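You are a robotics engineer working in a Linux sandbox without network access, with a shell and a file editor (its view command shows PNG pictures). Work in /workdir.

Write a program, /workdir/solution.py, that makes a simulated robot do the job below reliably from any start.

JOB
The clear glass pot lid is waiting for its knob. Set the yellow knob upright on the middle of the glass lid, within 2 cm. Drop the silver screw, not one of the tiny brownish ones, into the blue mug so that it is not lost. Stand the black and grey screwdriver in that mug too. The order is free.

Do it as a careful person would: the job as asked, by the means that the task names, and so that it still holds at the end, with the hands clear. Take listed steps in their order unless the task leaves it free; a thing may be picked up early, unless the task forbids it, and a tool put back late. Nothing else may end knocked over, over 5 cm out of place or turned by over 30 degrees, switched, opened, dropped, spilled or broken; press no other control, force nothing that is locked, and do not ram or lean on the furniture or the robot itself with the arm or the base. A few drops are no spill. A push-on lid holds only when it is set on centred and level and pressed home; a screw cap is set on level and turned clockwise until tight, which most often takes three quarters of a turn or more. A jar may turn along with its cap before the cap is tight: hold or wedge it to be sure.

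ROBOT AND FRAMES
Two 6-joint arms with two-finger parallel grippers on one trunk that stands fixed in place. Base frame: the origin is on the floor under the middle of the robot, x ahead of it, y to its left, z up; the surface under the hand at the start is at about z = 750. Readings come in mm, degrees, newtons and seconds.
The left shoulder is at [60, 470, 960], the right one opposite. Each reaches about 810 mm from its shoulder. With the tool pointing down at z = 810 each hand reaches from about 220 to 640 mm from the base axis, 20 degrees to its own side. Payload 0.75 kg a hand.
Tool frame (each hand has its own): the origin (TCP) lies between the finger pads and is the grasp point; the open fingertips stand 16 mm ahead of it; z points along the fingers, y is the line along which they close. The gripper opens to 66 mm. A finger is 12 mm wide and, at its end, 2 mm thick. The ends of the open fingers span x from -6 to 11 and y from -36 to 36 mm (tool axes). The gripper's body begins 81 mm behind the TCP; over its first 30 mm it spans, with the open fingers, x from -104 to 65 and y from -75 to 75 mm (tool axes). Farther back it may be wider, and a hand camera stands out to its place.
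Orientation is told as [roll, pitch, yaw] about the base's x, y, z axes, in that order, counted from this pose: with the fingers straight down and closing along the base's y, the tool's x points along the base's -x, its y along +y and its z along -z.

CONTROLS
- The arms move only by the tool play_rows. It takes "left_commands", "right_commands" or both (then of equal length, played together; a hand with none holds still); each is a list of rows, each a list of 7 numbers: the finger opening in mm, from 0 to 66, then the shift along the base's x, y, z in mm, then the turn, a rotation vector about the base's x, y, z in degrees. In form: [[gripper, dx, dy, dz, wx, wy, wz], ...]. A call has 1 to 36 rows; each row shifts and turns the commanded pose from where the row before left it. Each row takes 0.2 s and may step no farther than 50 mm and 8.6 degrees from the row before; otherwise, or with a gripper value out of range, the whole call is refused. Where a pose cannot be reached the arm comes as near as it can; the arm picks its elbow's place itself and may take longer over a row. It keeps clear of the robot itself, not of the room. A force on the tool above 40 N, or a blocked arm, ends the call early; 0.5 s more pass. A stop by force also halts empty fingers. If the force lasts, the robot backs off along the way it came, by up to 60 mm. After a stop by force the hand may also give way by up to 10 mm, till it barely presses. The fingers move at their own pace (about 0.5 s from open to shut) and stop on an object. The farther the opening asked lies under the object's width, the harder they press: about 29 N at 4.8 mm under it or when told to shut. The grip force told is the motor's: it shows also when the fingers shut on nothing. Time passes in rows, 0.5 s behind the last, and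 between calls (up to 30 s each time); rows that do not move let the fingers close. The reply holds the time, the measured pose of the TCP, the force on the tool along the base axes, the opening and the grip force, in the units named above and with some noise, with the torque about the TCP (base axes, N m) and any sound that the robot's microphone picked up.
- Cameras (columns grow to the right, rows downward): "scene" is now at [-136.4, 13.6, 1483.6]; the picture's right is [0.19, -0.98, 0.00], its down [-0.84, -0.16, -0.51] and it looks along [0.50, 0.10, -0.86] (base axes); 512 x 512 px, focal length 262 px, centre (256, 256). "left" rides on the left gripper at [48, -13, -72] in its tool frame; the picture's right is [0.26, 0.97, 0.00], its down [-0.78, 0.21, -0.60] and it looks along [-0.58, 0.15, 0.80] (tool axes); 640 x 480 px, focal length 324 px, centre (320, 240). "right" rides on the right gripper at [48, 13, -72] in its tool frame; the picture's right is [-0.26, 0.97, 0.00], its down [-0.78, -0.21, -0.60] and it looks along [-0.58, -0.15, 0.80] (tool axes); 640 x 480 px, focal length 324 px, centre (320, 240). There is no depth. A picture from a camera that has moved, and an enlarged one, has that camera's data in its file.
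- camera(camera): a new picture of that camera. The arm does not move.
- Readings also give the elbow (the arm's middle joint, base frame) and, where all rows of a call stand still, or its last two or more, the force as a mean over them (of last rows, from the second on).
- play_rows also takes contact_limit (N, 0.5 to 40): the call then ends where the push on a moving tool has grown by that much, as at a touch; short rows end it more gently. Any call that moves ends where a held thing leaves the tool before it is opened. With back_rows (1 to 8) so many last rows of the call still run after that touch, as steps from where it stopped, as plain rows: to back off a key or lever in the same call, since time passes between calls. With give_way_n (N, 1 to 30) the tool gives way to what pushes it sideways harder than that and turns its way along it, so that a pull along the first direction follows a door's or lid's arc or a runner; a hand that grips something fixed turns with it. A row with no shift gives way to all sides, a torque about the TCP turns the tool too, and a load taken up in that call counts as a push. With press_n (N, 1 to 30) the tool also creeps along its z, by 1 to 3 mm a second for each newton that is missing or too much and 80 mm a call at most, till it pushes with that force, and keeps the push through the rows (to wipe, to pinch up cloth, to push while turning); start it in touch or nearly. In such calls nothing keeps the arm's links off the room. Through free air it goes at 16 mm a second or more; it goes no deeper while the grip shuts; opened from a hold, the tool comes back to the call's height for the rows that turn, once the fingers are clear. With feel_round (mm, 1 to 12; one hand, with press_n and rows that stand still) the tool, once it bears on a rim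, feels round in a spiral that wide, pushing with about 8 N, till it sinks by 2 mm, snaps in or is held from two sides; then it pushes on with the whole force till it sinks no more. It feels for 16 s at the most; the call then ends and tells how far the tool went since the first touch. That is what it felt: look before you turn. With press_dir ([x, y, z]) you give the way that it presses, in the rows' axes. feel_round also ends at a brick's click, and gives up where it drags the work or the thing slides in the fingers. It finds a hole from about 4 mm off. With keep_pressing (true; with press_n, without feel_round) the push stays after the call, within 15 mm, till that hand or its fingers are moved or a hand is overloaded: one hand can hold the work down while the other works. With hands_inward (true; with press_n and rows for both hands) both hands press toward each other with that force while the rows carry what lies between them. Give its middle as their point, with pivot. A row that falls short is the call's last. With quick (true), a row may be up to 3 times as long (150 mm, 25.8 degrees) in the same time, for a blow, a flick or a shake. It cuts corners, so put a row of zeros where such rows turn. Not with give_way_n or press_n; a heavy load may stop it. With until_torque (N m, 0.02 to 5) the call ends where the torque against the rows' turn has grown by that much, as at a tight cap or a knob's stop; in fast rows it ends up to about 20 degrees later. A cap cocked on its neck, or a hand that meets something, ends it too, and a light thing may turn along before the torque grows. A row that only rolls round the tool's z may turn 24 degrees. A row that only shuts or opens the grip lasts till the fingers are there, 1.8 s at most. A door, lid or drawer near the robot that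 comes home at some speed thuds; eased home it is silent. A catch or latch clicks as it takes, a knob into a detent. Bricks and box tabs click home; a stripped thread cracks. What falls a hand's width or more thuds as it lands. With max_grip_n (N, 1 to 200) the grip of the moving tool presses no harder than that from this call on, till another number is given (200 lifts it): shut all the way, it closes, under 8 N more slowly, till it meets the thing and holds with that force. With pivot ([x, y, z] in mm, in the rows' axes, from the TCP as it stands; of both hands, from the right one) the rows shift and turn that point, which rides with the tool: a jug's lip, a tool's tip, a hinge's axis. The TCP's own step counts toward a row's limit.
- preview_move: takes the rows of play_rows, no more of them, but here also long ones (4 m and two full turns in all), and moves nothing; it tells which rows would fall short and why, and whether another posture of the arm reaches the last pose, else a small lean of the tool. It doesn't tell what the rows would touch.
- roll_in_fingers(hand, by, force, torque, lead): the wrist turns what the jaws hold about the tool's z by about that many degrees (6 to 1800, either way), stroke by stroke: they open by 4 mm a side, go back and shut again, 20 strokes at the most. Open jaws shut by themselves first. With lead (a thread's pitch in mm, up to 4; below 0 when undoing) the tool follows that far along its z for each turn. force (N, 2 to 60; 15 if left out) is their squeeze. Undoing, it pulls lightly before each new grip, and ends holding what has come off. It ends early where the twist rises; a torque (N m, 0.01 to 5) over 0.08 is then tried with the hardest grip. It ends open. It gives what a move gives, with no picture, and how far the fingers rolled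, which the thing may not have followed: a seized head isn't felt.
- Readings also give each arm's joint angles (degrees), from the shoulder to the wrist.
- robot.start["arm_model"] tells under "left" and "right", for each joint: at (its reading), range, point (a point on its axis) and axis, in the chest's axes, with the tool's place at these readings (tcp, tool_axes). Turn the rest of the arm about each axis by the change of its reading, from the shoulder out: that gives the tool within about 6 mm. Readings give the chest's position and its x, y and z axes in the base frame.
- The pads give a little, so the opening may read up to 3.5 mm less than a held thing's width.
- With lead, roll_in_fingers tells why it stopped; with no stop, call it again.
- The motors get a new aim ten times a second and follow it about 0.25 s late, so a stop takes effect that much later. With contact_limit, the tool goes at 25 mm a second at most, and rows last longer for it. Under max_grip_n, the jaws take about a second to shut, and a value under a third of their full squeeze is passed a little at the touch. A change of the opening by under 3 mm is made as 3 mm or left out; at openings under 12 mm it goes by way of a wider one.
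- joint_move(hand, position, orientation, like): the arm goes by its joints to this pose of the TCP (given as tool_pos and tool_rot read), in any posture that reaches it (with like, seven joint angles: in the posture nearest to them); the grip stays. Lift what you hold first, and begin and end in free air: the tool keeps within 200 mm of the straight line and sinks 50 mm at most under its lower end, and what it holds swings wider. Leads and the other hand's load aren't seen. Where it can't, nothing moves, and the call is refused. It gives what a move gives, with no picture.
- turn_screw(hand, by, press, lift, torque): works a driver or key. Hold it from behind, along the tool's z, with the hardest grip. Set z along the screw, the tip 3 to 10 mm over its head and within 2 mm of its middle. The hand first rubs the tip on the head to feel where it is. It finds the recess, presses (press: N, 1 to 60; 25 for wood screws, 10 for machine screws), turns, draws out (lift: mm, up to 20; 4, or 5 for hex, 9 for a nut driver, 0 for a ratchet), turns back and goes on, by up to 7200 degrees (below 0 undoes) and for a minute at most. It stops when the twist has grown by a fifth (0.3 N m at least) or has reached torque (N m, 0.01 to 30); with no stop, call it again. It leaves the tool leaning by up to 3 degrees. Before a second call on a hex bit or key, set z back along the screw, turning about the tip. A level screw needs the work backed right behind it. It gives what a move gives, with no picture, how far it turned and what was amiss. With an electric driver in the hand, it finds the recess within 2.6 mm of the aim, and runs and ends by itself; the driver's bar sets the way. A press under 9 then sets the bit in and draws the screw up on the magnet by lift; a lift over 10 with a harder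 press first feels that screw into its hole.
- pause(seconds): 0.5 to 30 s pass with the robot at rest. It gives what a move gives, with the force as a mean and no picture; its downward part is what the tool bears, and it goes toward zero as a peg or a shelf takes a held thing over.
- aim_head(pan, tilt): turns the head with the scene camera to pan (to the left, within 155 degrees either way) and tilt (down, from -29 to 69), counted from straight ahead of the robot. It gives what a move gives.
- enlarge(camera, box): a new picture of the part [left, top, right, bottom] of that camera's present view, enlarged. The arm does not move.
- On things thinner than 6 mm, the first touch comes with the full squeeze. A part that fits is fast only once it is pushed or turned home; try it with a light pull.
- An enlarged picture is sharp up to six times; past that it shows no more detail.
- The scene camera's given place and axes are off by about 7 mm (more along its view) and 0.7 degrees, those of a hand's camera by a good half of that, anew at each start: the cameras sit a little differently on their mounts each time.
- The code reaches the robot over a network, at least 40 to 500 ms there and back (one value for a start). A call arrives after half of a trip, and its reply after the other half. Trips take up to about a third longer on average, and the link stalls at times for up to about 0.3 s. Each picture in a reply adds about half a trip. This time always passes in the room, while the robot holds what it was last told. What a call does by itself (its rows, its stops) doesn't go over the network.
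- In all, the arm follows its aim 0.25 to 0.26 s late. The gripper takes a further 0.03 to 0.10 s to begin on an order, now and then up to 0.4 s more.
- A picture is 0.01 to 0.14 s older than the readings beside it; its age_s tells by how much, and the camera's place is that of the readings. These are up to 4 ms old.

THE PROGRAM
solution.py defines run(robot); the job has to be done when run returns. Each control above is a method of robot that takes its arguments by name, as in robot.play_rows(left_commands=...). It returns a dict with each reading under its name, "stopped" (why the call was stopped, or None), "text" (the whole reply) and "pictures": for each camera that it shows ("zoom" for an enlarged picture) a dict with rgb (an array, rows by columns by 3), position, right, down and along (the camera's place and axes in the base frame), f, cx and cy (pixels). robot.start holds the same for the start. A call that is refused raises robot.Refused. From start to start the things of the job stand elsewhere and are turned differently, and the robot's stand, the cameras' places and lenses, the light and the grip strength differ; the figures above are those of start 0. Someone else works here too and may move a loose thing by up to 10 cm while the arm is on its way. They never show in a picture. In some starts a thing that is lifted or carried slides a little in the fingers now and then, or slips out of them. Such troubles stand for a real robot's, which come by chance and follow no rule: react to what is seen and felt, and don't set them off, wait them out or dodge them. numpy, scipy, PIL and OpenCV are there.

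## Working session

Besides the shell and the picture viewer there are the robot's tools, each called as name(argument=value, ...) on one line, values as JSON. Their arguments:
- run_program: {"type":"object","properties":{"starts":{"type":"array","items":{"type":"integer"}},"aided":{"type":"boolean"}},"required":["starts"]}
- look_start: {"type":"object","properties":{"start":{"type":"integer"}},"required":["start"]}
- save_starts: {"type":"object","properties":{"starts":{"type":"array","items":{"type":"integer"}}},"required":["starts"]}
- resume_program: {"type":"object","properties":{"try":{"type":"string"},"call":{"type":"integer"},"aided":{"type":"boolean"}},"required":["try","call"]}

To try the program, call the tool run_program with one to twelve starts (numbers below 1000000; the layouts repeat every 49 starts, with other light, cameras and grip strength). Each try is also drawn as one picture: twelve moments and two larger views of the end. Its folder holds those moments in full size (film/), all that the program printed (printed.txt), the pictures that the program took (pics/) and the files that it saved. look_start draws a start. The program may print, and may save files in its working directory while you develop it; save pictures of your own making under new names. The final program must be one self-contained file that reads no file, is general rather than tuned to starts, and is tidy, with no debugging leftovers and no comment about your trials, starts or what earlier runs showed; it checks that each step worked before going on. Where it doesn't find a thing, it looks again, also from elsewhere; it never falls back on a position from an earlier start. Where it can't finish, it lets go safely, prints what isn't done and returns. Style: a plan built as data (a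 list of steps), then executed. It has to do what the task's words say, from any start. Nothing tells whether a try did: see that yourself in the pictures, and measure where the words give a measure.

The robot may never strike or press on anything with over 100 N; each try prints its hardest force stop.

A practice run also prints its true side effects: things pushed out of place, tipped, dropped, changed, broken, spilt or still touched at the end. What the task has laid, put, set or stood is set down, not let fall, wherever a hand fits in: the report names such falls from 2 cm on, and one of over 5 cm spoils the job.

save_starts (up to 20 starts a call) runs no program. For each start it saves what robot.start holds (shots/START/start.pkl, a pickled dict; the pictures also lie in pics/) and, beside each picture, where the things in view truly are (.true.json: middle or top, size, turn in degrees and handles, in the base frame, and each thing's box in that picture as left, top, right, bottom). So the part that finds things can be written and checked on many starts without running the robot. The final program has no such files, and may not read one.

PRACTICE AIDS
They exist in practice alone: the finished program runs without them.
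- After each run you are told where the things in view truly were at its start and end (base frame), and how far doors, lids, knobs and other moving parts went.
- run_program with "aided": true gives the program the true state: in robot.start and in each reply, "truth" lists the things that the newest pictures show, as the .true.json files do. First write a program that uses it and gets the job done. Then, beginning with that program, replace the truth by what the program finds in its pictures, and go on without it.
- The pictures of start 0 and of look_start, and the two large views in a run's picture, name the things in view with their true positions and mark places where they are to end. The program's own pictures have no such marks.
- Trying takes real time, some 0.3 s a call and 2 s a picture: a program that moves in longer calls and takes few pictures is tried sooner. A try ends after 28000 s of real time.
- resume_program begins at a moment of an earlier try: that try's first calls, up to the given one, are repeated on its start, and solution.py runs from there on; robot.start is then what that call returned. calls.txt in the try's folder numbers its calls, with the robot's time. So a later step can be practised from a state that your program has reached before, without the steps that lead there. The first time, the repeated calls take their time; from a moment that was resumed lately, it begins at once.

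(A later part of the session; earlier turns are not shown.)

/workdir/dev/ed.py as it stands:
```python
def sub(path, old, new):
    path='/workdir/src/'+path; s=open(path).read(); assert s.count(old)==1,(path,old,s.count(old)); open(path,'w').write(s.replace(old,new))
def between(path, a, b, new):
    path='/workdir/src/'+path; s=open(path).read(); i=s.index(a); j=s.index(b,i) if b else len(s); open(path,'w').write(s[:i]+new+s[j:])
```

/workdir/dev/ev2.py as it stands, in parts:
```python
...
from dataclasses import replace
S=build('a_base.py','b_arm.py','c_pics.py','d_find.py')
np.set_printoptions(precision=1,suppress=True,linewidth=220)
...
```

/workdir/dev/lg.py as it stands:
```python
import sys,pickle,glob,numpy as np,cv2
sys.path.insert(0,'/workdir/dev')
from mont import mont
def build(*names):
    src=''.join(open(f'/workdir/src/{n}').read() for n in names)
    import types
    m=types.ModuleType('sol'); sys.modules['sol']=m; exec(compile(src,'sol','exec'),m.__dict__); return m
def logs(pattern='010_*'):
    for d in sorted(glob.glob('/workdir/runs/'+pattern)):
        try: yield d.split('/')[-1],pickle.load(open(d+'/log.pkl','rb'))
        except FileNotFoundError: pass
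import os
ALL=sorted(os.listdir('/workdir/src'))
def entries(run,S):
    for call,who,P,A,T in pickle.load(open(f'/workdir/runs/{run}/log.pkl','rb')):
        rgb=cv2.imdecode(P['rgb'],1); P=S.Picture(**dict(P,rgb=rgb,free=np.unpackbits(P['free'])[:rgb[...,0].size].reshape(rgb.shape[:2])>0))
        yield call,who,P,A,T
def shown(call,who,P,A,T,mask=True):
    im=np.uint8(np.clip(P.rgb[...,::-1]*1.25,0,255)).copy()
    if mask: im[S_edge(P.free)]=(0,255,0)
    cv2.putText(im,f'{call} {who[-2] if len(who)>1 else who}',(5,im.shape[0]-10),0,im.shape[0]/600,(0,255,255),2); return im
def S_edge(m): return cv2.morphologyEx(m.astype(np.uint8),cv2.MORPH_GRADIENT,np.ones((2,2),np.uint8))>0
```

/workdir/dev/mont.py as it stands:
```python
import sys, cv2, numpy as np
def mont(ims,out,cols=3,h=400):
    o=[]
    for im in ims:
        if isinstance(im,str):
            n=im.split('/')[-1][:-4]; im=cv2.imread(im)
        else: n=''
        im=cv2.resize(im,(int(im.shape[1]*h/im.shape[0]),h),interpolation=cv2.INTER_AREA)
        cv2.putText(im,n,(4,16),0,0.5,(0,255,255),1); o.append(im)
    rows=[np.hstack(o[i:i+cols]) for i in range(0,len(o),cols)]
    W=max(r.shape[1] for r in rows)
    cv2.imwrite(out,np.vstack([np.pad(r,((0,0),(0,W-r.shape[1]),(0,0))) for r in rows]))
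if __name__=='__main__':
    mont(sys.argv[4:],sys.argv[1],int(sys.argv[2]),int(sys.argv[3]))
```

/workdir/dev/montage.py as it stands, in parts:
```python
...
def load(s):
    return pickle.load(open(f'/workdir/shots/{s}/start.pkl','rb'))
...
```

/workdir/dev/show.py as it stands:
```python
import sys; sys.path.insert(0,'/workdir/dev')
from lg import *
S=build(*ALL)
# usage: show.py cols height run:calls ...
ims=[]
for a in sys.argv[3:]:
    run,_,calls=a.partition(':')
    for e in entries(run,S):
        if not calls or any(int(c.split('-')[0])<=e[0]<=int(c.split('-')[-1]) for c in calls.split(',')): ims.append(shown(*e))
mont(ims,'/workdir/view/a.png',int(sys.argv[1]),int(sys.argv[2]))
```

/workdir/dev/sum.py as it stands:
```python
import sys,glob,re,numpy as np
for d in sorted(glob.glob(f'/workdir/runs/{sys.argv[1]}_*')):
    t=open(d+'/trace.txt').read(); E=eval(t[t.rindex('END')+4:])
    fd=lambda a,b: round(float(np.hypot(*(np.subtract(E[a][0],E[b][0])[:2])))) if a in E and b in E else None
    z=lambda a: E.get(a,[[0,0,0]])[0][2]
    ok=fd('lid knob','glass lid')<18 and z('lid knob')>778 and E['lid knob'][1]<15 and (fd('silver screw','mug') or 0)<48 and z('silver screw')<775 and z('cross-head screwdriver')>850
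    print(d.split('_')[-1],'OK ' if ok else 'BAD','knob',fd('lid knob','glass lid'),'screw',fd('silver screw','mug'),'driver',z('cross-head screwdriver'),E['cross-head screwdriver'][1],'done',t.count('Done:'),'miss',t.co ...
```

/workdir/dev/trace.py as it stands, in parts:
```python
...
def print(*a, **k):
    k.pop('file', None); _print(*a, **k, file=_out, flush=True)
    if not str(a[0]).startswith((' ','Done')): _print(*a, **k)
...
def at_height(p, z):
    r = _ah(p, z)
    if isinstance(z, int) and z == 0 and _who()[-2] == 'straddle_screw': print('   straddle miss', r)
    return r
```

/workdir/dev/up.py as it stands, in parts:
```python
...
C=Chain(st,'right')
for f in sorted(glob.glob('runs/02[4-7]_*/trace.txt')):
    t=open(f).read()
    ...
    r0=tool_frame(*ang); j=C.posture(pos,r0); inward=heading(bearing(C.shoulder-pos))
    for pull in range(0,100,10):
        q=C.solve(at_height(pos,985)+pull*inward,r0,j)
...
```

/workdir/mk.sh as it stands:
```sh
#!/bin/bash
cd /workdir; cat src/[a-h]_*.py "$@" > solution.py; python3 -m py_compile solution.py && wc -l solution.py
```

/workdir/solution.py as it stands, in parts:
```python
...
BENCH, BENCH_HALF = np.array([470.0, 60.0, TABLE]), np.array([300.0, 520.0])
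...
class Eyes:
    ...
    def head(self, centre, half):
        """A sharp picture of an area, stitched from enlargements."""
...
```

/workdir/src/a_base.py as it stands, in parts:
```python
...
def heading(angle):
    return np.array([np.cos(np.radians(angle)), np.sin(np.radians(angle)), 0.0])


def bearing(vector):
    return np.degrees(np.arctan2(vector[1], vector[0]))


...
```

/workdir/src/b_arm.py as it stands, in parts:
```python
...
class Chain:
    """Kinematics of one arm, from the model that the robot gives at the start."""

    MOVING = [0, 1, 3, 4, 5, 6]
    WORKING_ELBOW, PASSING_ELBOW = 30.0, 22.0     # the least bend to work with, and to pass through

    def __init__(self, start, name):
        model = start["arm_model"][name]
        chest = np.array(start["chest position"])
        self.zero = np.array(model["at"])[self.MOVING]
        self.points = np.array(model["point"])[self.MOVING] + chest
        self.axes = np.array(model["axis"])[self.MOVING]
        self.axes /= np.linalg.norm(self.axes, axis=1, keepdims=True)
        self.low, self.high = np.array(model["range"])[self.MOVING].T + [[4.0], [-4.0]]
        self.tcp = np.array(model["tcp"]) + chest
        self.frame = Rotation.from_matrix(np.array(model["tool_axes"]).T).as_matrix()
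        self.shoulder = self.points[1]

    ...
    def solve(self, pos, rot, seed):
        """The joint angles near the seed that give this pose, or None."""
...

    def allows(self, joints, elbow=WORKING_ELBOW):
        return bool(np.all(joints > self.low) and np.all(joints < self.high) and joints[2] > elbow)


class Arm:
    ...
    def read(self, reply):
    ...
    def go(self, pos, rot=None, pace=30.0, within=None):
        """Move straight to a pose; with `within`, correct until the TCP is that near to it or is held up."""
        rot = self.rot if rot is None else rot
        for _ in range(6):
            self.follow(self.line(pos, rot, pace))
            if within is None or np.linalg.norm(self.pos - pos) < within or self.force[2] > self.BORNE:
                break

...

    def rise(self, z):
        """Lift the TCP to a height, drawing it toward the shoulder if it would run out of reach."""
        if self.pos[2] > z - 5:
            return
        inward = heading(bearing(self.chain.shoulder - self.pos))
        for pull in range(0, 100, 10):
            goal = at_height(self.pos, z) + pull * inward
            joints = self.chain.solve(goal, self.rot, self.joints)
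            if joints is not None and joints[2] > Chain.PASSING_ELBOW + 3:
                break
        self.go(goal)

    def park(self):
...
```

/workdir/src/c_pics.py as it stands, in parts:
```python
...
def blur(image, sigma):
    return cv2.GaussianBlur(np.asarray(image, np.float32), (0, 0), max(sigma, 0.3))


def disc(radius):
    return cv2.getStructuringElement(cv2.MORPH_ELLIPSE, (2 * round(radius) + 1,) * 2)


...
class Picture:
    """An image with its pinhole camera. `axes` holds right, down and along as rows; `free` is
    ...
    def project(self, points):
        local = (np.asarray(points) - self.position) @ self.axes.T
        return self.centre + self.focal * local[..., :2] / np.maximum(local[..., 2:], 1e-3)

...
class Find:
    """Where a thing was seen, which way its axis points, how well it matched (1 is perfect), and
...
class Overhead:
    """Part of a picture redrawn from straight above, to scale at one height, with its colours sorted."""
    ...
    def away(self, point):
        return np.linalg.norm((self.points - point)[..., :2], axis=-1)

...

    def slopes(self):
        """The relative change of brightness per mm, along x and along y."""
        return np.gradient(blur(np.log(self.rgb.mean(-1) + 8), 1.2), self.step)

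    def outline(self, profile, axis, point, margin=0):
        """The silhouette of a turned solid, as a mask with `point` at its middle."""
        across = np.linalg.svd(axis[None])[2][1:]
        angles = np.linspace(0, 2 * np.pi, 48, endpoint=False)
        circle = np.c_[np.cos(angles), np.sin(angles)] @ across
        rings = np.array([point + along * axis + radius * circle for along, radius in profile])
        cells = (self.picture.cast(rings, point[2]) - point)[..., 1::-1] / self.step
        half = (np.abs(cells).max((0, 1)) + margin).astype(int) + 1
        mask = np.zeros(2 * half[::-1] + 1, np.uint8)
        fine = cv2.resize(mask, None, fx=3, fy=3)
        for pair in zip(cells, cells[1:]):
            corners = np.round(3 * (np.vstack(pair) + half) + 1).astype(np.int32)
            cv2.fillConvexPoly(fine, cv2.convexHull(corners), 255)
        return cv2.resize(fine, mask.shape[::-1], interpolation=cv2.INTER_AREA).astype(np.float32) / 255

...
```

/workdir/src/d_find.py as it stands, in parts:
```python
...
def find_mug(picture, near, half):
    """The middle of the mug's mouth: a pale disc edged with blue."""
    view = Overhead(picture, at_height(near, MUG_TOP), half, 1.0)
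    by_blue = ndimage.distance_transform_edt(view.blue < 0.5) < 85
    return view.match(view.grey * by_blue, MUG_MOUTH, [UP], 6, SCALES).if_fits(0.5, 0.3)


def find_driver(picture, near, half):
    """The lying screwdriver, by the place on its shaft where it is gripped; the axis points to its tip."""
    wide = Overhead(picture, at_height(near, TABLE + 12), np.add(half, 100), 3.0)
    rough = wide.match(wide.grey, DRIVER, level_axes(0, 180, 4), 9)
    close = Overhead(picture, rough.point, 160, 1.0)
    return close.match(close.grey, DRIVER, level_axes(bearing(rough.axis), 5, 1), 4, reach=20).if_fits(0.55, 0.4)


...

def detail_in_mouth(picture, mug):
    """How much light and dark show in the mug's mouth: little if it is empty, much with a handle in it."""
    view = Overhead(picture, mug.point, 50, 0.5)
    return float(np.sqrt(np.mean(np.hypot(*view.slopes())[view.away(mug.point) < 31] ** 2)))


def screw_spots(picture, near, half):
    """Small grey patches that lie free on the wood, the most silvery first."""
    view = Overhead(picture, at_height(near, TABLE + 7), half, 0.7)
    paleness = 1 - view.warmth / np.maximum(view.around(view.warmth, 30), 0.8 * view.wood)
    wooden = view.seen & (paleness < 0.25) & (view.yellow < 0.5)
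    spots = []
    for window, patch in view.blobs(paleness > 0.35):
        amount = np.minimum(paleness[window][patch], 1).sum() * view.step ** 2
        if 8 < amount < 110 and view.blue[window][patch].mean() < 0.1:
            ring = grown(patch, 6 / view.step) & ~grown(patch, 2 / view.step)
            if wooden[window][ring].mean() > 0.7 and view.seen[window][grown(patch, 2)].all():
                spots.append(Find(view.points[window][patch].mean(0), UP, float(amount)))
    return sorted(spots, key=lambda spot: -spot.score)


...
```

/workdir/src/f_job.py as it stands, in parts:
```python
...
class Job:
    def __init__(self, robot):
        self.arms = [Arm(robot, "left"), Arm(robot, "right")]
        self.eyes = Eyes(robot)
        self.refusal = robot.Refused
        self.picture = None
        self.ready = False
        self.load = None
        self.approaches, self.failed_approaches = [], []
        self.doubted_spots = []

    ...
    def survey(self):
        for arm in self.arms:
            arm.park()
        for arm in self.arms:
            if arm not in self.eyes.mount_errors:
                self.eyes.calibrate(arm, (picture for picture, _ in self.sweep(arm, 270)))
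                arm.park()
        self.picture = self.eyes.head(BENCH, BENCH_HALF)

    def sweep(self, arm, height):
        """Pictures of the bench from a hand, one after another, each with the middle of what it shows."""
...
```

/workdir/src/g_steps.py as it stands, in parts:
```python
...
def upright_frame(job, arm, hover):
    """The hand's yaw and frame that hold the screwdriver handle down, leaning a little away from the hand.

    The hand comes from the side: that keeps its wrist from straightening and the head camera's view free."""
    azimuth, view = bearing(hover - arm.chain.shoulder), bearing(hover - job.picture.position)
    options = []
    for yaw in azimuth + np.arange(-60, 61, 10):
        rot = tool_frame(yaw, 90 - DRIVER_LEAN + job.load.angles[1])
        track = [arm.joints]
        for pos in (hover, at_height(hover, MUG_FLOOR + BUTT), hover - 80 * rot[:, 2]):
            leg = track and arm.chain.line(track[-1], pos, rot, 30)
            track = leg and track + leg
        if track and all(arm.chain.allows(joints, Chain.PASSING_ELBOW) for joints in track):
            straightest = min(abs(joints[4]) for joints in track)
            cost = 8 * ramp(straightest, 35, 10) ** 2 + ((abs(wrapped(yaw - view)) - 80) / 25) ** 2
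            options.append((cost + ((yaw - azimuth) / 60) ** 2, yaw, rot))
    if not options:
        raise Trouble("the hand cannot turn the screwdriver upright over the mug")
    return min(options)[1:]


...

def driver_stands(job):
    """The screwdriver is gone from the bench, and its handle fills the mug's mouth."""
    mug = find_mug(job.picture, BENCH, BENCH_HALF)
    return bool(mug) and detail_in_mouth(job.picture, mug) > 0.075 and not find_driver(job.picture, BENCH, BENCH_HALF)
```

```bash
cd /workdir && python3 - <<'E'
import sys; sys.path.insert(0,'dev')
from ed import *
sub('b_arm.py','    WORKING_ELBOW, PASSING_ELBOW = 30.0, 22.0     # the least bend to work with, and to pass through\n','    MIN_ELBOW, EASY_ELBOW = 30.0, 44.0      # with a straighter elbow, friction reads as a large force\n')
sub('b_arm.py','.T + [[4.0], [-4.0]]\n','.T + [[4.0], [-4.0]]\n        self.low[2] = self.MIN_ELBOW\n')
sub('b_arm.py','''    def allows(self, joints, elbow=WORKING_ELBOW):
        return bool(np.all(joints > self.low) and np.all(joints < self.high) and joints[2] > elbow)''','''    def allows(self, joints):
        return bool(np.all(joints > self.low) and np.all(joints < self.high))''')
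between('b_arm.py','    def rise(self, z):','        self.go(goal)','''    def rise(self, z):
        """Lift the TCP to a height, drawing it toward the shoulder as far as keeps the elbow bent."""
        if self.pos[2] > z - 5:
            return
        inward = heading(bearing(self.chain.shoulder - self.pos))
        bend = np.clip(self.joints[2], Chain.MIN_ELBOW + 3, Chain.EASY_ELBOW)
        for pull in range(0, 150, 5):
            goal = at_height(self.pos, z) + pull * inward
            joints = self.chain.solve(goal, self.rot, self.joints)
            if joints is not None and joints[2] > bend:
                break
''')
sub('g_steps.py','all(arm.chain.allows(joints, Chain.PASSING_ELBOW) for joints in track)','all(map(arm.chain.allows, track))')
E
sed -i 's/for pull in range(0,100,10)/for pull in range(0,150,5)/; s/q\[2\]>24/q[2]>np.clip(j[2],33,44)/; s/loose=all.*/loose=all(map(C.allows,track))/; s/runs\/02\[4-7\]_/runs\/02[4-8]_/' dev/up.py
sed -i "s/    print(f.split.*/    print(f.split('\/')[1][9:],pull,a and (a[0],a[4]),end=' | ')/" dev/up.py; python3 dev/up.py; echo; grep "stopped stopped" runs/02[1-7]*/trace.txt | grep "force on" | cut -c1-60; ./mk.sh dev/trace.py; grep -h -B6 -A3 "touch None .* 79[0-9]\.. *\] z" runs/028_start66/trace.txt | cut -c1-150 | tail -42
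```

```text
11 10 (0.3, 45) | 12 10 (0.3, 47) | 16 15 (0.3, 45) | 18 0 (0.3, 51) | 2 0 (0.3, 56) | 3 10 (0.3, 46) | 4 0 (0.3, 44) | 7 20 (0.3, 45) | 0 0 (0.6, 54) | 13 0 (0.3, 50) | 17 30 (0.3, 45) | 19 0 (0.3, 59) | 2 0 (0.3, 57) | 21 10 (0.3, 47) | 6 0 (0.3, 56) | 8 30 (0.3, 44) | 14 0 (0.3, 54) | 22 0 (0.3, 45) | 23 0 (0.3, 45) | 24 5 (0.3, 46) | 27 0 (0.3, 49) | 31 5 (0.3, 45) | 33 25 (0.5, 46) | 34 15 (0.3, 47) | 50 0 (0.3, 61) | 54 0 (0.3, 59) | 58 0 (0.3, 47) | 59 10 (0.3, 44) | 64 20 (0.3, 45) | 69 0 (0.3, 63) | 74 0 (0.3, 54) | 75 20 (0.3, 46) | 77 0 (0.3, 49) | 78 0 (0.3, 50) | 79 5 (0.3, 46) | 81 25 (0.3, 45) | 33 15 (0.3, 46) | 54 0 (0.3, 59) | 57 5 (0.3, 47) | 63 0 (0.3, 53) | 66 35 (0.3, 46) | 71 5 (0.3, 45) | 73 5 (0.3, 45) | 78 0 (0.3, 51) | 
runs/023_start32/trace.txt:      [71] stopped stopped in row
1446 solution.py
      [63] true lid knob [664.0, 267.0, 824.0] yaw 166.0 tilt 3
      [64] true lid knob [664.0, 267.0, 806.0] yaw 166.0 tilt 3
      [66] true lid knob [664.0, 267.0, 799.0] yaw 166.0 tilt 2
      [68] true lid knob [664.0, 266.0, 797.0] yaw 165.0 tilt 2
      [70] true lid knob [663.0, 267.0, 792.0] yaw 166.0 tilt 2
      [73] true lid knob [664.0, 267.0, 787.0] yaw 166.0 tilt 2
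   [78] touch None [671.8 276.3 798.5] z/lag/F 804.9/3/-0 801.6/2/-3 800.6/3/-1 798.1/3/-0 798.2/5/2 798.2/8/2 798.5/0/0
      [79] true lid knob [665.0, 266.0, 783.0] yaw 165.0 tilt 8
   [79] grip left 32 -> 31.9 at [672.  275.4 798.9]
   [88] find_lid [701.  268.5 752. ] ax [0. 0. 1.] s0.76 v0.81
--
   choose left 64.0 [-15  40   0]
   choose left 15.0 [349.9  35.    0. ]
   [92] find_knob [657.5 276.9 774.6] ax [-1.   0.2  0. ] s0.88 v1.00
   choose left 15.0 [349.  35.   0.]
   [95] find_knob [657.5 278.9 774.6] ax [-1.   0.2  0. ] s0.87 v1.00
   [97] find_knob [660.5 278.9 774.6] ax [-1.   0.1  0. ] s0.86 v1.00
   [109] touch None [657.8 279.1 792.5] z/lag/F 797.6/3/-1 794.0/2/-0 791.9/2/1 792.3/5/1 791.8/6/0 792.0/9/2 792.5/0/0
      [110] true lid knob [670.0, 265.0, 783.0] yaw 166.0 tilt 0
   [111] grip left 0 -> 11.9 at [658.  279.  794.5]
   pinch shift (tool axes) [-0.5  0.6 -0.2] width 11.9
--
      [119] true lid knob [604.0, 286.0, 812.0] yaw 164.0 tilt 4
   [120] find_lid [678.5 274.5 752. ] ax [0. 0. 1.] s0.55 v0.58
      [121] true lid knob [688.0, 261.0, 815.0] yaw 165.0 tilt 5
      [122] true lid knob [687.0, 261.0, 797.0] yaw 164.0 tilt 5
      [124] true lid knob [687.0, 260.0, 791.0] yaw 164.0 tilt 5
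      [129] true lid knob [688.0, 259.0, 785.0] yaw 164.0 tilt 5
   [132] touch None [678.9 274.4 796.9] z/lag/F 799.7/1/-1 798.4/2/-0 798.4/4/-0 796.4/5/-1 796.5/7/2 796.5/9/3 796.9/0/-1
      [133] true lid knob [691.0, 259.0, 783.0] yaw 165.0 tilt 0
   [133] grip left 32 -> 31.9 at [678.5 273.8 797. ]
   [142] find_lid [704.  268.5 752. ] ax [0. 0. 1.] s0.75 v0.79
```

```bash
cd /workdir && sed -n '3,32p' runs/028_start66/trace.txt | grep -v "true lid knob" | cut -c1-140; grep -A2 "\[88\] find_lid" runs/028_start66/trace.txt | cut -c1-100; echo; awk '/grip left 0/,/find_mug/' runs/028_start78/trace.txt | grep "find_\|choose\|touch\|tilt" | cut -c1-110 | head -24; python3 dev/show.py 3 330 028_start66:55-62
```

```text
   [28] find_lid [701.  268.5 752. ] ax [0. 0. 1.] s0.76 v0.81
   [28] find_knob [316. 385. 753.] ax [-1.   0.2  0. ] s0.90 v1.00
   choose left 64.0 [-15  40   0]
   choose left 21.0 [184.6  35.  -10. ]
   [33] find_knob [287. 359. 753.] ax [-1.   0.2  0. ] s0.68 v1.00
   choose left 20.5 [165.6  35.  -10. ]
   [36] find_knob [293. 366. 753.] ax [-1.   0.3  0. ] s0.83 v1.00
   [38] find_knob [294. 370. 753.] ax [-0.9  0.3  0. ] s0.79 v1.00
   [49] touch None [299.6 363.8 780.5] z/lag/F 782.9/0/-1 780.9/-0/-1 780.6/1/2 780.5/2/4 780.2/3/6 780.0/4/12 780.5/0/1
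   [51] grip left 0 -> 12.5 at [300.2 361.8 784.6]
   pinch shift (tool axes) [-1.1  0.6 -2.6] width 12.3
   choose left 1.0 [-15  40   0]
   [59] find_lid [678.5 277.5 752. ] ax [0. 0. 1.] s0.68 v0.72
   choose left 0.0 [-15  35   0]
   [62] find_lid [677.  274.5 752. ] ax [0. 0. 1.] s0.38 v0.45
   [78] touch None [671.8 276.3 798.5] z/lag/F 804.9/3/-0 801.6/2/-3 800.6/3/-1 798.1/3/-0 798.2/5/2 798.2/8/2 798.5/0/0
   [88] find_lid [701.  268.5 752. ] ax [0. 0. 1.] s0.76 v0.81
   [88] find_knob [686.  274.5 775. ] ax [-1.   0.2  0. ] s0.78 v1.00
   [88] find_lid [701.  268.5 752. ] ax [0. 0. 1.] s0.76 v0.81
   [88] find_knob [711. 283. 753.] ax [-1.   0.2  0. ] s0.70 v1.00
   choose left 64.0 [-15  40   0]

      [54] true lid knob [473.0, 378.0, 786.0] yaw -50.0 tilt 1
      [55] true lid knob [471.0, 377.0, 810.0] yaw -51.0 tilt 2
   choose left 1.0 [-30  35   0]
      [57] true lid knob [471.0, 377.0, 817.0] yaw -51.0 tilt 2
      [58] true lid knob [576.0, 205.0, 815.0] yaw -25.0 tilt 4
   [59] find_lid [617.  157.5 752. ] ax [0. 0. 1.] s0.41 v0.52
   choose left 0.0 [-30  30   0]
      [61] true lid knob [567.0, 197.0, 814.0] yaw -25.0 tilt 5
   [62] find_lid [615.5 157.5 752. ] ax [0. 0. 1.] s0.50 v0.54
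      [63] true lid knob [627.0, 160.0, 810.0] yaw -25.0 tilt 5
      [64] true lid knob [629.0, 158.0, 792.0] yaw -26.0 tilt 5
      [65] true lid knob [629.0, 159.0, 788.0] yaw -26.0 tilt 5
   [72] touch None [614.6 157.6 797.9] z/lag/F 800.7/-1/-1 799.4/0/-1 801.2/5/1 798.3/4/-1 797.8/6/0 797.7/8/3
   [82] find_lid [633.5 159.  752. ] ax [0. 0. 1.] s0.99 v1.00
   [82] find_knob [645.5 152.  775. ] ax [-0.9  0.4  0. ] s0.84 v1.00
   [82] find_lid [633.5 159.  752. ] ax [0. 0. 1.] s0.99 v1.00
   [82] find_knob [669. 156. 753.] ax [-0.9  0.4  0. ] s0.86 v1.00
   choose left 49.0 [-30  35   0]
   choose left 16.0 [338.1  40.    0. ]
   [86] find_knob [632.  144.9 773.4] ax [-0.9  0.5  0. ] s0.82 v1.00
   choose left 11.8 [329.8  30.    0. ]
   [89] find_knob [633.  151.9 773.4] ax [-0.9  0.5  0. ] s0.81 v1.00
   [91] find_knob [630.  150.9 773.4] ax [-0.9  0.5  0. ] s0.82 v1.00
   [102] touch None [629.7 152.  797.8] z/lag/F 800.7/3/-1 798.5/3/0 798.1/5/2 796.6/6/4 796.5/8/5 796.6/10/4 
```

View /workdir/view/a.png

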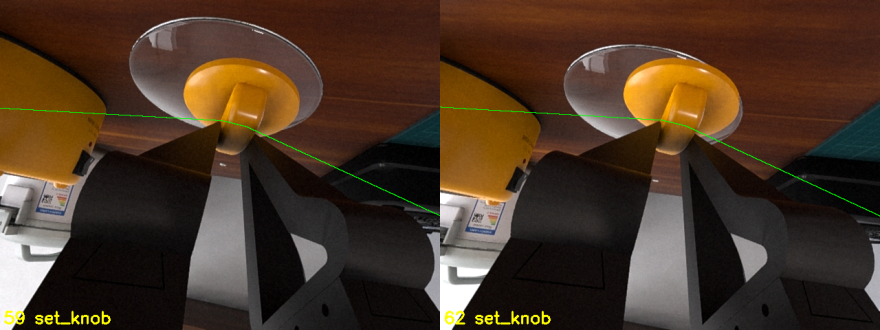

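```bash
cd /workdir && python3 - <<'E'
import glob,re,numpy as np
R=[]
for f in sorted(glob.glob('runs/02[4-8]_*/trace.txt')):
    t=open(f).read(); E=eval(t[t.rindex('END')+4:])
    g=lambda n: np.array(re.findall(n+r' \[(.*?)\]',t)[-1].split(),float)[:2]
    m=g('find_knob')-g('find_lid'); tr=np.subtract(E['lid knob'][0],E['glass lid'][0])[:2]
    R.append(np.r_[m-tr,E['glass lid'][0][:2],tr])
R=np.array(R); print('error mean',R[:,:2].mean(0).round(1),'sd',R[:,:2].std(0).round(1),'max',np.linalg.norm(R[:,:2],axis=1).max().round(1))
print('placed mean',R[:,4:].mean(0).round(1),'sd',R[:,4:].std(0).round(1)); print(np.sort(np.linalg.norm(R[:,:2],axis=1)).round(1)[-8:])
E
```

```text
error mean [ 1.5 -0.2] sd [0.6 0.6] max 3.2
placed mean [ 2.5 -2. ] sd [3.7 2.8]
[2.2 2.2 2.2 2.2 2.2 2.2 3.  3.2]
```

run_program(starts=[57,115,124,113,130,126], aided=true)

```text
start 57: the program ran to its end; ended at 352 s after 275 calls; force stops 0; side effects: none; picture: runs/029_start57/film.png
truly, at the start (base frame, mm): lid knob middle [416.0, 455.0, 762.0], turned -48.0 degrees; glass lid middle [561.0, 265.0, 761.0], turned -125.0 degrees; silver screw middle [348.0, 248.0, 757.0], turned 57.0 degrees; mug middle [469.0, -165.0, 797.0], turned 149.0 degrees; cross-head screwdriver middle [350.0, -52.0, 762.0], turned 0.0 degrees; power bank middle [516.0, 629.0, 762.0], turned -85.0 degrees; click pen middle [622.0, 530.0, 758.0], turned -104.0 degrees; power bank button middle [526.0, 687.0, 775.0], slid to -0.0 (shut 0.0, open 1.0); round base cover middle [641.0, 42.0, 848.0], turned -90.0 degrees
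truly, at the end (base frame, mm): lid knob middle [561.0, 263.0, 783.0], turned -33.0 degrees; glass lid middle [561.0, 265.0, 761.0], turned -125.0 degrees; silver screw middle [506.0, -161.0, 760.0], turned -80.0 degrees; mug middle [469.0, -165.0, 797.0], turned 149.0 degrees; cross-head screwdriver middle [484.0, -183.0, 869.0], turned -4.0 degrees; power bank middle [516.0, 629.0, 762.0], turned -85.0 degrees; microfibre cloth middle [596.0, -380.0, 772.0], its own corners [[626.0, -292.0, 753.0], [708.0, -460.0, 757.0], [566.0, -461.0, 759.0], [538.0, -300.0, 753.0]], 38% lying open; click pen middle [622.0, 530.0, 758.0], turned -104.0 degrees
truly, parts that move: power bank button slides from 0 (shut) to 1 (open) mm: -0 at the start, -0 to -0 on the way, -0 at the end; pen button slides from 0 (shut) to 5 (open) mm: -0 at the start, -0 to -0 on the way, -0 at the end; pot switch turns from -12 (shut) to 12 (open) degrees: -12 at the start, -12 to -12 on the way, -12 at the end; lid latch turns from 0 (shut) to 60 (open) degrees: -0 at the start, -0 to -0 on the way, -0 at the end; cook lever slides from 0 (shut) to 12 (open) mm: -0 at the start, -0 to -0 on the way, -0 at the end

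start 115: the program ran to its end; ended at 409 s after 298 calls; force stops 0; side effects: none; picture: runs/029_start115/film.png
truly, at the start (base frame, mm): lid knob middle [308.0, 375.0, 762.0], turned -10.0 degrees; glass lid middle [683.0, 260.0, 761.0], turned -91.0 degrees; mug middle [558.0, -168.0, 797.0], turned -75.0 degrees; cross-head screwdriver middle [400.0, -52.0, 762.0], turned 0.0 degrees; round base cover middle [691.0, 42.0, 848.0], turned -90.0 degrees; electric pot middle [660.0, 41.0, 802.0], turned -90.0 degrees
truly, at the end (base frame, mm): lid knob middle [674.0, 264.0, 783.0], turned 164.0 degrees; glass lid middle [683.0, 260.0, 761.0], turned -91.0 degrees; silver screw middle [557.0, -152.0, 760.0], turned -86.0 degrees; mug middle [558.0, -168.0, 797.0], turned -75.0 degrees; cross-head screwdriver middle [555.0, -119.0, 872.0], turned -31.0 degrees; power bank middle [566.0, 629.0, 762.0], turned -85.0 degrees
truly, parts that move: power bank button slides from 0 (shut) to 1 (open) mm: -0 at the start, -0 to -0 on the way, -0 at the end; pot switch turns from -12 (shut) to 12 (open) degrees: -12 at the start, -12 to -12 on the way, -12 at the end; lid latch turns from 0 (shut) to 60 (open) degrees: -0 at the start, -0 to -0 on the way, -0 at the end; cook lever slides from 0 (shut) to 12 (open) mm: -0 at the start, -0 to -0 on the way, -0 at the end; rice cooker lid turns from 0 (shut) to 93 (open) degrees: -0 at the start, -0 to -0 on the way, -0 at the end

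start 124: the program ran to its end; ended at 415 s after 276 calls; force stops 0; side effects: none; picture: runs/029_start124/film.png
truly, at the start (base frame, mm): lid knob middle [466.0, 413.0, 762.0], turned 78.0 degrees; glass lid middle [580.0, 229.0, 761.0], turned 1.0 degrees; mug middle [484.0, -190.0, 797.0], turned -91.0 degrees; cross-head screwdriver middle [400.0, -102.0, 762.0], turned 0.0 degrees; round base cover middle [691.0, -8.0, 848.0], turned -90.0 degrees; electric pot middle [660.0, -9.0, 802.0], turned -90.0 degrees
truly, at the end (base frame, mm): lid knob middle [578.0, 228.0, 783.0], turned 147.0 degrees; glass lid middle [580.0, 229.0, 761.0], turned 1.0 degrees; silver screw middle [501.0, -158.0, 760.0], turned 140.0 degrees; mug middle [484.0, -190.0, 797.0], turned -90.0 degrees; cross-head screwdriver middle [498.0, -146.0, 868.0], turned -21.0 degrees; power bank middle [566.0, 580.0, 762.0], turned -85.0 degrees
truly, parts that move: power bank button slides from 0 (shut) to 1 (open) mm: -0 at the start, -0 to -0 on the way, -0 at the end; cook lever slides from 0 (shut) to 12 (open) mm: -0 at the start, -0 to -0 on the way, -0 at the end; lid latch turns from 0 (shut) to 60 (open) degrees: -0 at the start, -0 to -0 on the way, -0 at the end

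start 113: the program ran to its end; ended at 359 s after 268 calls; force stops 0; side effects: none; picture: runs/029_start113/film.png
truly, at the start (base frame, mm): lid knob middle [235.0, 397.0, 762.0], turned -48.0 degrees; glass lid middle [561.0, 244.0, 761.0], turned 21.0 degrees; silver screw middle [407.0, -17.0, 757.0], turned 64.0 degrees; mug middle [463.0, -187.0, 797.0], turned -28.0 degrees; cross-head screwdriver middle [300.0, -102.0, 762.0], turned 0.0 degrees; round base cover middle [591.0, -8.0, 848.0], turned -90.0 degrees; black screw middle [591.0, -8.0, 844.0], turned -90.0 degrees; electric pot middle [560.0, -9.0, 802.0], turned -90.0 degrees; pot switch middle [620.0, 73.0, 826.0], turned to -12.0 degrees (shut -12.0, open 12.0); lid latch middle [763.0, -159.0, 922.0], turned to -0.0 degrees (shut 0.0, open 60.0)
truly, at the end (base frame, mm): lid knob middle [562.0, 247.0, 783.0], turned 148.0 degrees; glass lid middle [561.0, 244.0, 761.0], turned 21.0 degrees; mug middle [463.0, -187.0, 797.0], turned -28.0 degrees; cross-head screwdriver middle [462.0, -153.0, 865.0], turned -30.0 degrees; power bank middle [466.0, 580.0, 762.0], turned -85.0 degrees; microfibre cloth middle [546.0, -430.0, 772.0], its own corners [[576.0, -342.0, 753.0], [658.0, -510.0, 757.0], [516.0, -510.0, 759.0], [488.0, -350.0, 753.0]], 38% lying open; click pen middle [572.0, 480.0, 758.0], turned -104.0 degrees
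truly, parts that move: pot switch turns from -12 (shut) to 12 (open) degrees: -12 at the start, -12 to -12 on the way, -12 at the end; lid latch turns from 0 (shut) to 60 (open) degrees: -0 at the start, -0 to -0 on the way, -0 at the end; power bank button slides from 0 (shut) to 1 (open) mm: -0 at the start, -0 to -0 on the way, -0 at the end; pen button slides from 0 (shut) to 5 (open) mm: -0 at the start, -0 to -0 on the way, -0 at the end; cook lever slides from 0 (shut) to 12 (open) mm: -0 at the start, -0 to -0 on the way, -0 at the end; rice cooker lid turns from 0 (shut) to 93 (open) degrees: -0 at the start, -0 to -0 on the way, -0 at the end
Setback: the knob is not where it was.

start 130: the program ran to its end; ended at 948 s after 635 calls; force stops 0; side effects: none; picture: runs/029_start130/film.png
truly, at the start (base frame, mm): lid knob middle [337.0, 410.0, 762.0], turned 45.0 degrees; glass lid middle [450.0, 230.0, 761.0], turned 112.0 degrees; mug middle [592.0, -198.0, 797.0], turned -26.0 degrees; cross-head screwdriver middle [400.0, -102.0, 762.0], turned 0.0 degrees
truly, at the end (base frame, mm): lid knob middle [455.0, 223.0, 783.0], turned -36.0 degrees; glass lid middle [450.0, 230.0, 761.0], turned 112.0 degrees; mug middle [592.0, -198.0, 797.0], turned -26.0 degrees; cross-head screwdriver middle [557.0, -212.0, 869.0], turned -35.0 degrees; power bank middle [566.0, 579.0, 762.0], turned -85.0 degrees
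truly, parts that move: power bank button slides from 0 (shut) to 1 (open) mm: -0 at the start, -0 to -0 on the way, -0 at the end; pen button slides from 0 (shut) to 5 (open) mm: -0 at the start, -0 to -0 on the way, -0 at the end; pot switch turns from -12 (shut) to 12 (open) degrees: -12 at the start, -12 to -12 on the way, -12 at the end; lid latch turns from 0 (shut) to 60 (open) degrees: -0 at the start, -0 to -0 on the way, -0 at the end; cook lever slides from 0 (shut) to 12 (open) mm: -0 at the start, -0 to -0 on the way, -0 at the end; rice cooker lid turns from 0 (shut) to 93 (open) degrees: -0 at the start, -0 to -0 on the way, -0 at the end
Setback: the screwdriver is nowhere to be seen.
Setback: the screwdriver is nowhere to be seen.
Setback: the screwdriver is nowhere to be seen.
Setback: the screwdriver is nowhere to be seen.
Setback: the screwdriver is nowhere to be seen.
Setback: the screwdriver is nowhere to be seen.
NOT done: the screwdriver stands in the mug

start 126: the program ran to its end; ended at 390 s after 317 calls; force stops 0; side effects: none; picture: runs/029_start126/film.png
truly, at the start (base frame, mm): lid knob middle [230.0, 403.0, 762.0], turned 60.0 degrees; glass lid middle [507.0, 231.0, 761.0], turned 138.0 degrees; mug middle [499.0, -185.0, 797.0], turned -81.0 degrees; cross-head screwdriver middle [300.0, -102.0, 762.0], turned 0.0 degrees; round base cover middle [591.0, -8.0, 848.0], turned -90.0 degrees; black screw middle [591.0, -8.0, 844.0], turned -90.0 degrees; electric pot middle [560.0, -9.0, 802.0], turned -90.0 degrees; click pen middle [572.0, 480.0, 758.0], turned -104.0 degrees; power bank middle [466.0, 580.0, 762.0], turned -85.0 degrees; lid latch middle [763.0, -159.0, 922.0], turned to -0.0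 degrees (shut 0.0, open 60.0); power bank button middle [476.0, 637.0, 775.0], slid to -0.0 (shut 0.0, open 1.0)
truly, at the end (base frame, mm): lid knob middle [503.0, 230.0, 783.0], turned 154.0 degrees; glass lid middle [507.0, 231.0, 761.0], turned 138.0 degrees; silver screw middle [502.0, -163.0, 760.0], turned -42.0 degrees; mug middle [499.0, -185.0, 797.0], turned -81.0 degrees; cross-head screwdriver middle [482.0, -138.0, 873.0], turned -44.0 degrees; power bank middle [466.0, 580.0, 762.0], turned -85.0 degrees; microfibre cloth middle [546.0, -430.0, 772.0], its own corners [[576.0, -342.0, 753.0], [658.0, -510.0, 757.0], [516.0, -510.0, 759.0], [488.0, -350.0, 753.0]], 38% lying open; click pen middle [572.0, 480.0, 758.0], turned -104.0 degrees
truly, parts that move: lid latch turns from 0 (shut) to 60 (open) degrees: -0 at the start, -0 to -0 on the way, -0 at the end; power bank button slides from 0 (shut) to 1 (open) mm: -0 at the start, -0 to -0 on the way, -0 at the end; pen button slides from 0 (shut) to 5 (open) mm: -0 at the start, -0 to -0 on the way, -0 at the end; pot switch turns from -12 (shut) to 12 (open) degrees: -12 at the start, -12 to -12 on the way, -12 at the end; cook lever slides from 0 (shut) to 12 (open) mm: -0 at the start, -0 to -0 on the way, -0 at the end; rice cooker lid turns from 0 (shut) to 93 (open) degrees: -0 at the start, -0 to -0 on the way, -0 at the end
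Setback: the knob is not where it was.
```

```bash
cd /workdir && python3 dev/sum.py 029 | cut -c1-110; grep "detail" runs/029_start130/trace.txt | head -3; grep -h "detail" runs/02[1-9]_*/trace.txt | awk '{print $3}' | sort -n | uniq -c | awk '{printf "%s(%s) ",$2,$1}' | cut -c1-420; cat > dev/det.py <<'E'
import sys,glob,re; sys.path.insert(0,'/workdir/dev')
from lg import *
S=build(*ALL)
out=[]
for d in sorted(glob.glob('/workdir/runs/02[1-9]_*')):
    run=d.split('/')[-1]; L=[x for x in pickle.load(open(d+'/log.pkl','rb')) if x[3] is None and 'survey' in x[1]]
    first=None
    for k,(call,who,P,A,T) in enumerate(L):
        rgb=cv2.imdecode(P['rgb'],1); P=S.Picture(**dict(P,rgb=rgb,free=np.unpackbits(P['free'])[:rgb[...,0].size].reshape(rgb.shape[:2])>0))
        full=T['cross-head screwdriver']['centre'][2]>850
        if not(k==0 or k==len(L)-1 or k==len(L)-2): continue
        mug=S.find_mug(P,S.BENCH,S.BENCH_HALF)
        if not mug: print('no mug',run,call); continue
        c=P.project(mug.point).astype(int); x0,y0=max(c[0]-250,0),max(c[1]-300,0)
        P.rgb=P.rgb[y0:c[1]+250,x0:c[0]+250].copy(); P.free=P.free[y0:c[1]+250,x0:c[0]+250].copy(); P.centre=P.centre-[x0,y0]
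        out.append((run,call,full,P.__dict__,mug.__dict__))
pickle.dump(out,open('/workdir/dev/det.pkl','wb'))
E
python3 dev/det.py; cat > dev/det2.py <<'E'
import sys; sys.path.insert(0,'/workdir/dev')
from lg import *
S=build(*ALL)
D=[(r,c,f,S.Picture(**P),S.Find(**m)) for r,c,f,P,m in pickle.load(open('/workdir/dev/det.pkl','rb'))]
sc=[(S.detail_in_mouth(P,m),r,c,f,P,m) for r,c,f,P,m in D]
F=sorted([s for s in sc if s[3]],key=lambda s:s[0]); Em=sorted([s for s in sc if not s[3]],key=lambda s:-s[0])
print(len(F),[round(s[0],3) for s in F[:8]],len(Em),[round(s[0],3) for s in Em[:8]])
ims=[]
for s in F[:5]+Em[:3]:
    c=s[4].project(s[5].point).astype(int); im=cv2.resize(s[4].rgb[max(c[1]-150,0):c[1]+90,max(c[0]-110,0):c[0]+130,::-1],(240,240)); cv2.putText(im,f'{s[1][9:]} {s[0]:.3f}',(4,232),0,.6,(0,255,255),2); ims.append(im)
mont(ims,'/workdir/view/a.png',4,240)
E
python3 dev/det2.py
```

```text
start113 OK  knob 3 screw 18 driver 865.0 158 done 3 miss 0 speck ['0.392'] touch [772, 798, 772, 766, 769, 76
start115 OK  knob 10 screw 16 driver 872.0 162 done 3 miss 0 speck ['0.394'] touch [781, 803, 769, 768, 768, 7
start124 OK  knob 2 screw 36 driver 868.0 164 done 3 miss 1 speck ['0.248'] touch [775, 801, 776, 776, 769, 76
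start126 OK  knob 4 screw 22 driver 873.0 165 done 3 miss 1 speck ['0.338'] touch [775, 799, 768, 767, 768, 76
start130 OK  knob 9 screw 28 driver 869.0 168 done 2 miss 1 speck ['0.126', '0.165'] touch [774, 801, 772, 771
start57 OK  knob 2 screw 37 driver 869.0 180 done 3 miss 0 speck ['0.293'] touch [773, 801, 767, 767, 768, 767
   [334] detail 0.075
   [384] detail 0.075
   [434] detail 0.075
0.028(2) 0.030(1) 0.031(1) 0.075(7) 0.077(1) 0.097(1) 0.104(1) 0.111(1) 0.112(3) 0.113(1) 0.114(1) 0.116(1) 0.117(1) 0.119(2) 0.120(5) 0.123(2) 0.124(2) 0.125(3) 0.126(5) 0.127(2) 0.128(3) 0.129(2) 0.130(1) 0.131(2) 0.132(2) 0.133(2) 0.135(1) 0.137(2) 0.138(2) 0.139(1) 0.140(4) 0.141(1) 0.143(1) 0.144(1) 0.148(1) 0.153(2) 0.156(2) 0.159(2) 0.176(1) 0.183(1) 
68 [0.075, 0.075, 0.077, 0.097, 0.104, 0.111, 0.112, 0.112] 133 [0.053, 0.053, 0.049, 0.048, 0.048, 0.047, 0.047, 0.047]
```

View /workdir/view/a.png

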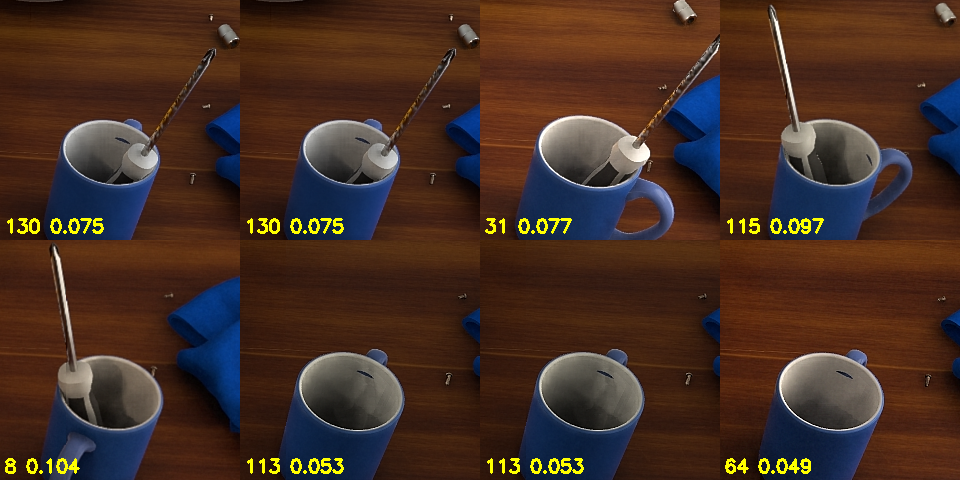

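```bash
cd /workdir && cat > dev/det3.py <<'E'
import sys; sys.path.insert(0,'/workdir/dev')
from lg import *
S=build(*ALL)
D=[(r,c,f,S.Picture(**P),S.Find(**m)) for r,c,f,P,m in pickle.load(open('/workdir/dev/det.pkl','rb'))]
V=[(f,S.Overhead(P,m.point,50,0.5),m) for r,c,f,P,m in D]
full=np.array([f for f,_,_ in V])
def rep(name,fn):
    s=np.array([fn(v,m) for _,v,m in V]); print(name,'full',np.sort(s[full])[:4].round(3),'empty',np.sort(s[~full])[-3:].round(3),'ratio',round(s[full].min()/s[~full].max(),2))
L=lambda v: np.log(v.rgb.mean(-1)+8)
for sig in (1.2,3,5):
  for R in (31,34):
    rep(f'rms s{sig} R{R}',lambda v,m: np.sqrt(np.mean(np.hypot(*np.gradient(S.blur(L(v),sig),.5))[v.away(m.point)<R]**2)))
for R in (31,33):
    rep(f'across R{R}',lambda v,m: np.sqrt(np.mean(v.slopes()[1][v.away(m.point)<R]**2)))
def tang(v,m,R):
    g=np.stack(v.slopes(),-1); d=(v.points-m.point)[...,:2]; d/=np.linalg.norm(d,axis=-1,keepdims=True)+1e-6
    return np.sqrt(np.mean((g[...,0]*d[...,1]-g[...,1]*d[...,0])[v.away(m.point)<R]**2))
for R in (31,34,36): rep(f'tangential R{R}',lambda v,m: tang(v,m,R))
E
python3 dev/det3.py; grep -n "slopes()" src/*
```

```text
rms s1.2 R31 full [0.075 0.075 0.077 0.097] empty [0.049 0.053 0.053] ratio 1.4
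rms s1.2 R34 full [0.079 0.082 0.082 0.1  ] empty [0.05  0.054 0.054] ratio 1.46
rms s3 R31 full [0.052 0.054 0.054 0.073] empty [0.037 0.04  0.04 ] ratio 1.31
rms s3 R34 full [0.055 0.059 0.059 0.074] empty [0.039 0.042 0.042] ratio 1.29
rms s5 R31 full [0.04  0.042 0.042 0.056] empty [0.034 0.035 0.035] ratio 1.15
rms s5 R34 full [0.042 0.044 0.044 0.055] empty [0.035 0.037 0.037] ratio 1.11
across R31 full [0.054 0.054 0.06  0.089] empty [0.037 0.039 0.039] ratio 1.38
across R33 full [0.057 0.057 0.061 0.089] empty [0.038 0.038 0.039] ratio 1.46
tangential R31 full [0.052 0.052 0.055 0.062] empty [0.033 0.034 0.034] ratio 1.54
tangential R34 full [0.056 0.057 0.057 0.063] empty [0.033 0.034 0.034] ratio 1.66
tangential R36 full [0.058 0.061 0.061 0.064] empty [0.033 0.034 0.034] ratio 1.7
src/d_find.py:91:    return float(np.sqrt(np.mean(np.hypot(*view.slopes())[view.away(mug.point) < 31] ** 2)))
```

```bash
cd /workdir && cat > dev/det4.py <<'E'
import sys; sys.path.insert(0,'/workdir/dev')
from lg import *
S=build(*ALL)
D=[(r,c,f,S.Picture(**P),S.Find(**m)) for r,c,f,P,m in pickle.load(open('/workdir/dev/det.pkl','rb'))]
first={}; res={True:[],False:[]}; cross=[]
def L(P,m):
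    v=S.Overhead(P,m.point,40,0.5); return S.blur(np.log(v.rgb.mean(-1)+8),2)[v.away(m.point)<33]
for r,c,f,P,m in D:
    l=L(P,m)
    if r not in first: first[r]=l; continue
    res[f].append(round(float(np.std(l-first[r])),3))
print(sorted(res[True])[:6],sorted(res[False])[-6:])
F=list(first.values()); cross=[np.std(a-b) for a in F for b in F]; print('other mug, other start',np.percentile(cross,[50,90,99]))
E
python3 dev/det4.py
```

```text
[0.196, 0.196, 0.224, 0.29, 0.29, 0.294] [0.031, 0.032, 0.033, 0.034, 0.037, 0.062]
other mug, other start [0.12374868 0.20337702 0.25928015]
```

```bash
cd /workdir && python3 - <<'E'
import sys; sys.path.insert(0,'dev')
from ed import *
between('d_find.py','def detail_in_mouth','def screw_spots','''def change_in_mouth(before, after):
    """How much the shading in the mug's mouth differs between two surveys; zero unless both show it."""
    shadings = []
    for picture in (before, after):
        mug = find_mug(picture, BENCH, BENCH_HALF)
        if not mug:
            return 0.0
        view = Overhead(picture, mug.point, 33, 0.5)
        shadings.append(blur(np.log(view.rgb.mean(-1) + 8), 2)[disc(66) > 0])
    return float(np.std(shadings[1] - shadings[0]))


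''')
between('c_pics.py','    def slopes(self):','    def outline','')
between('g_steps.py','def driver_stands(job):',None,'''def driver_stands(job):
    """The screwdriver is gone from the bench, and its handle shows in the mug's mouth."""
    return change_in_mouth(job.first_picture, job.picture) > 0.11 and not find_driver(job.picture, BENCH, BENCH_HALF)
''')
sub('f_job.py','        self.picture = None\n','        self.picture = self.first_picture = None\n')
sub('f_job.py','''        self.picture = self.eyes.head(BENCH, BENCH_HALF)
''','''        self.picture = self.eyes.head(BENCH, BENCH_HALF)
        self.first_picture = self.first_picture or self.picture
''')
E
sed -i 's/detail_in_mouth/change_in_mouth/' dev/trace.py; ./mk.sh dev/trace.py; python3 - <<'E'
import sys; sys.path.insert(0,'/workdir/dev')
from lg import *
S=build(*ALL)
for run in ('029_start130','026_start31','028_start57'):
    P=[e[2] for e in entries(run,S) if e[3] is None and 'survey' in e[1]][:7]
    print(run,[round(S.change_in_mouth(P[0],p),3) for p in P[1:]])
E
grep -n -A3 "def driver_stands" solution.py | cut -c1-60; sed -n '/^# -* the plan/,+1p' solution.py | head -2; grep -B3 "\-\- the plan" solution.py | cut -c1-50
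```

```text
1448 solution.py
029_start130 [0.022, 0.022, 0.023, 0.022, 0.196, 0.197]
026_start31 [0.005, 0.005, 0.005, 0.007, 0.006, 0.224]
028_start57 [0.009, 0.009, 0.009, 0.009, 0.009, 0.009]
1328:def driver_stands(job):
1329-    """The screwdriver is gone from the bench, and its 
1330-    return change_in_mouth(job.first_picture, job.pictu
1331-
# ---------------------------------------------------------------- the plan

    return change_in_mouth(job.first_picture, job.


# ------------------------------------------------grep: warning: stray \ before -
```

```bash
cd /workdir && ./mk.sh && grep -c "truth\|pickle" solution.py; awk 'length>120' solution.py | wc -l; cp solution.py final_candidate_1.py
```

```text
1377 solution.py
0
0
```

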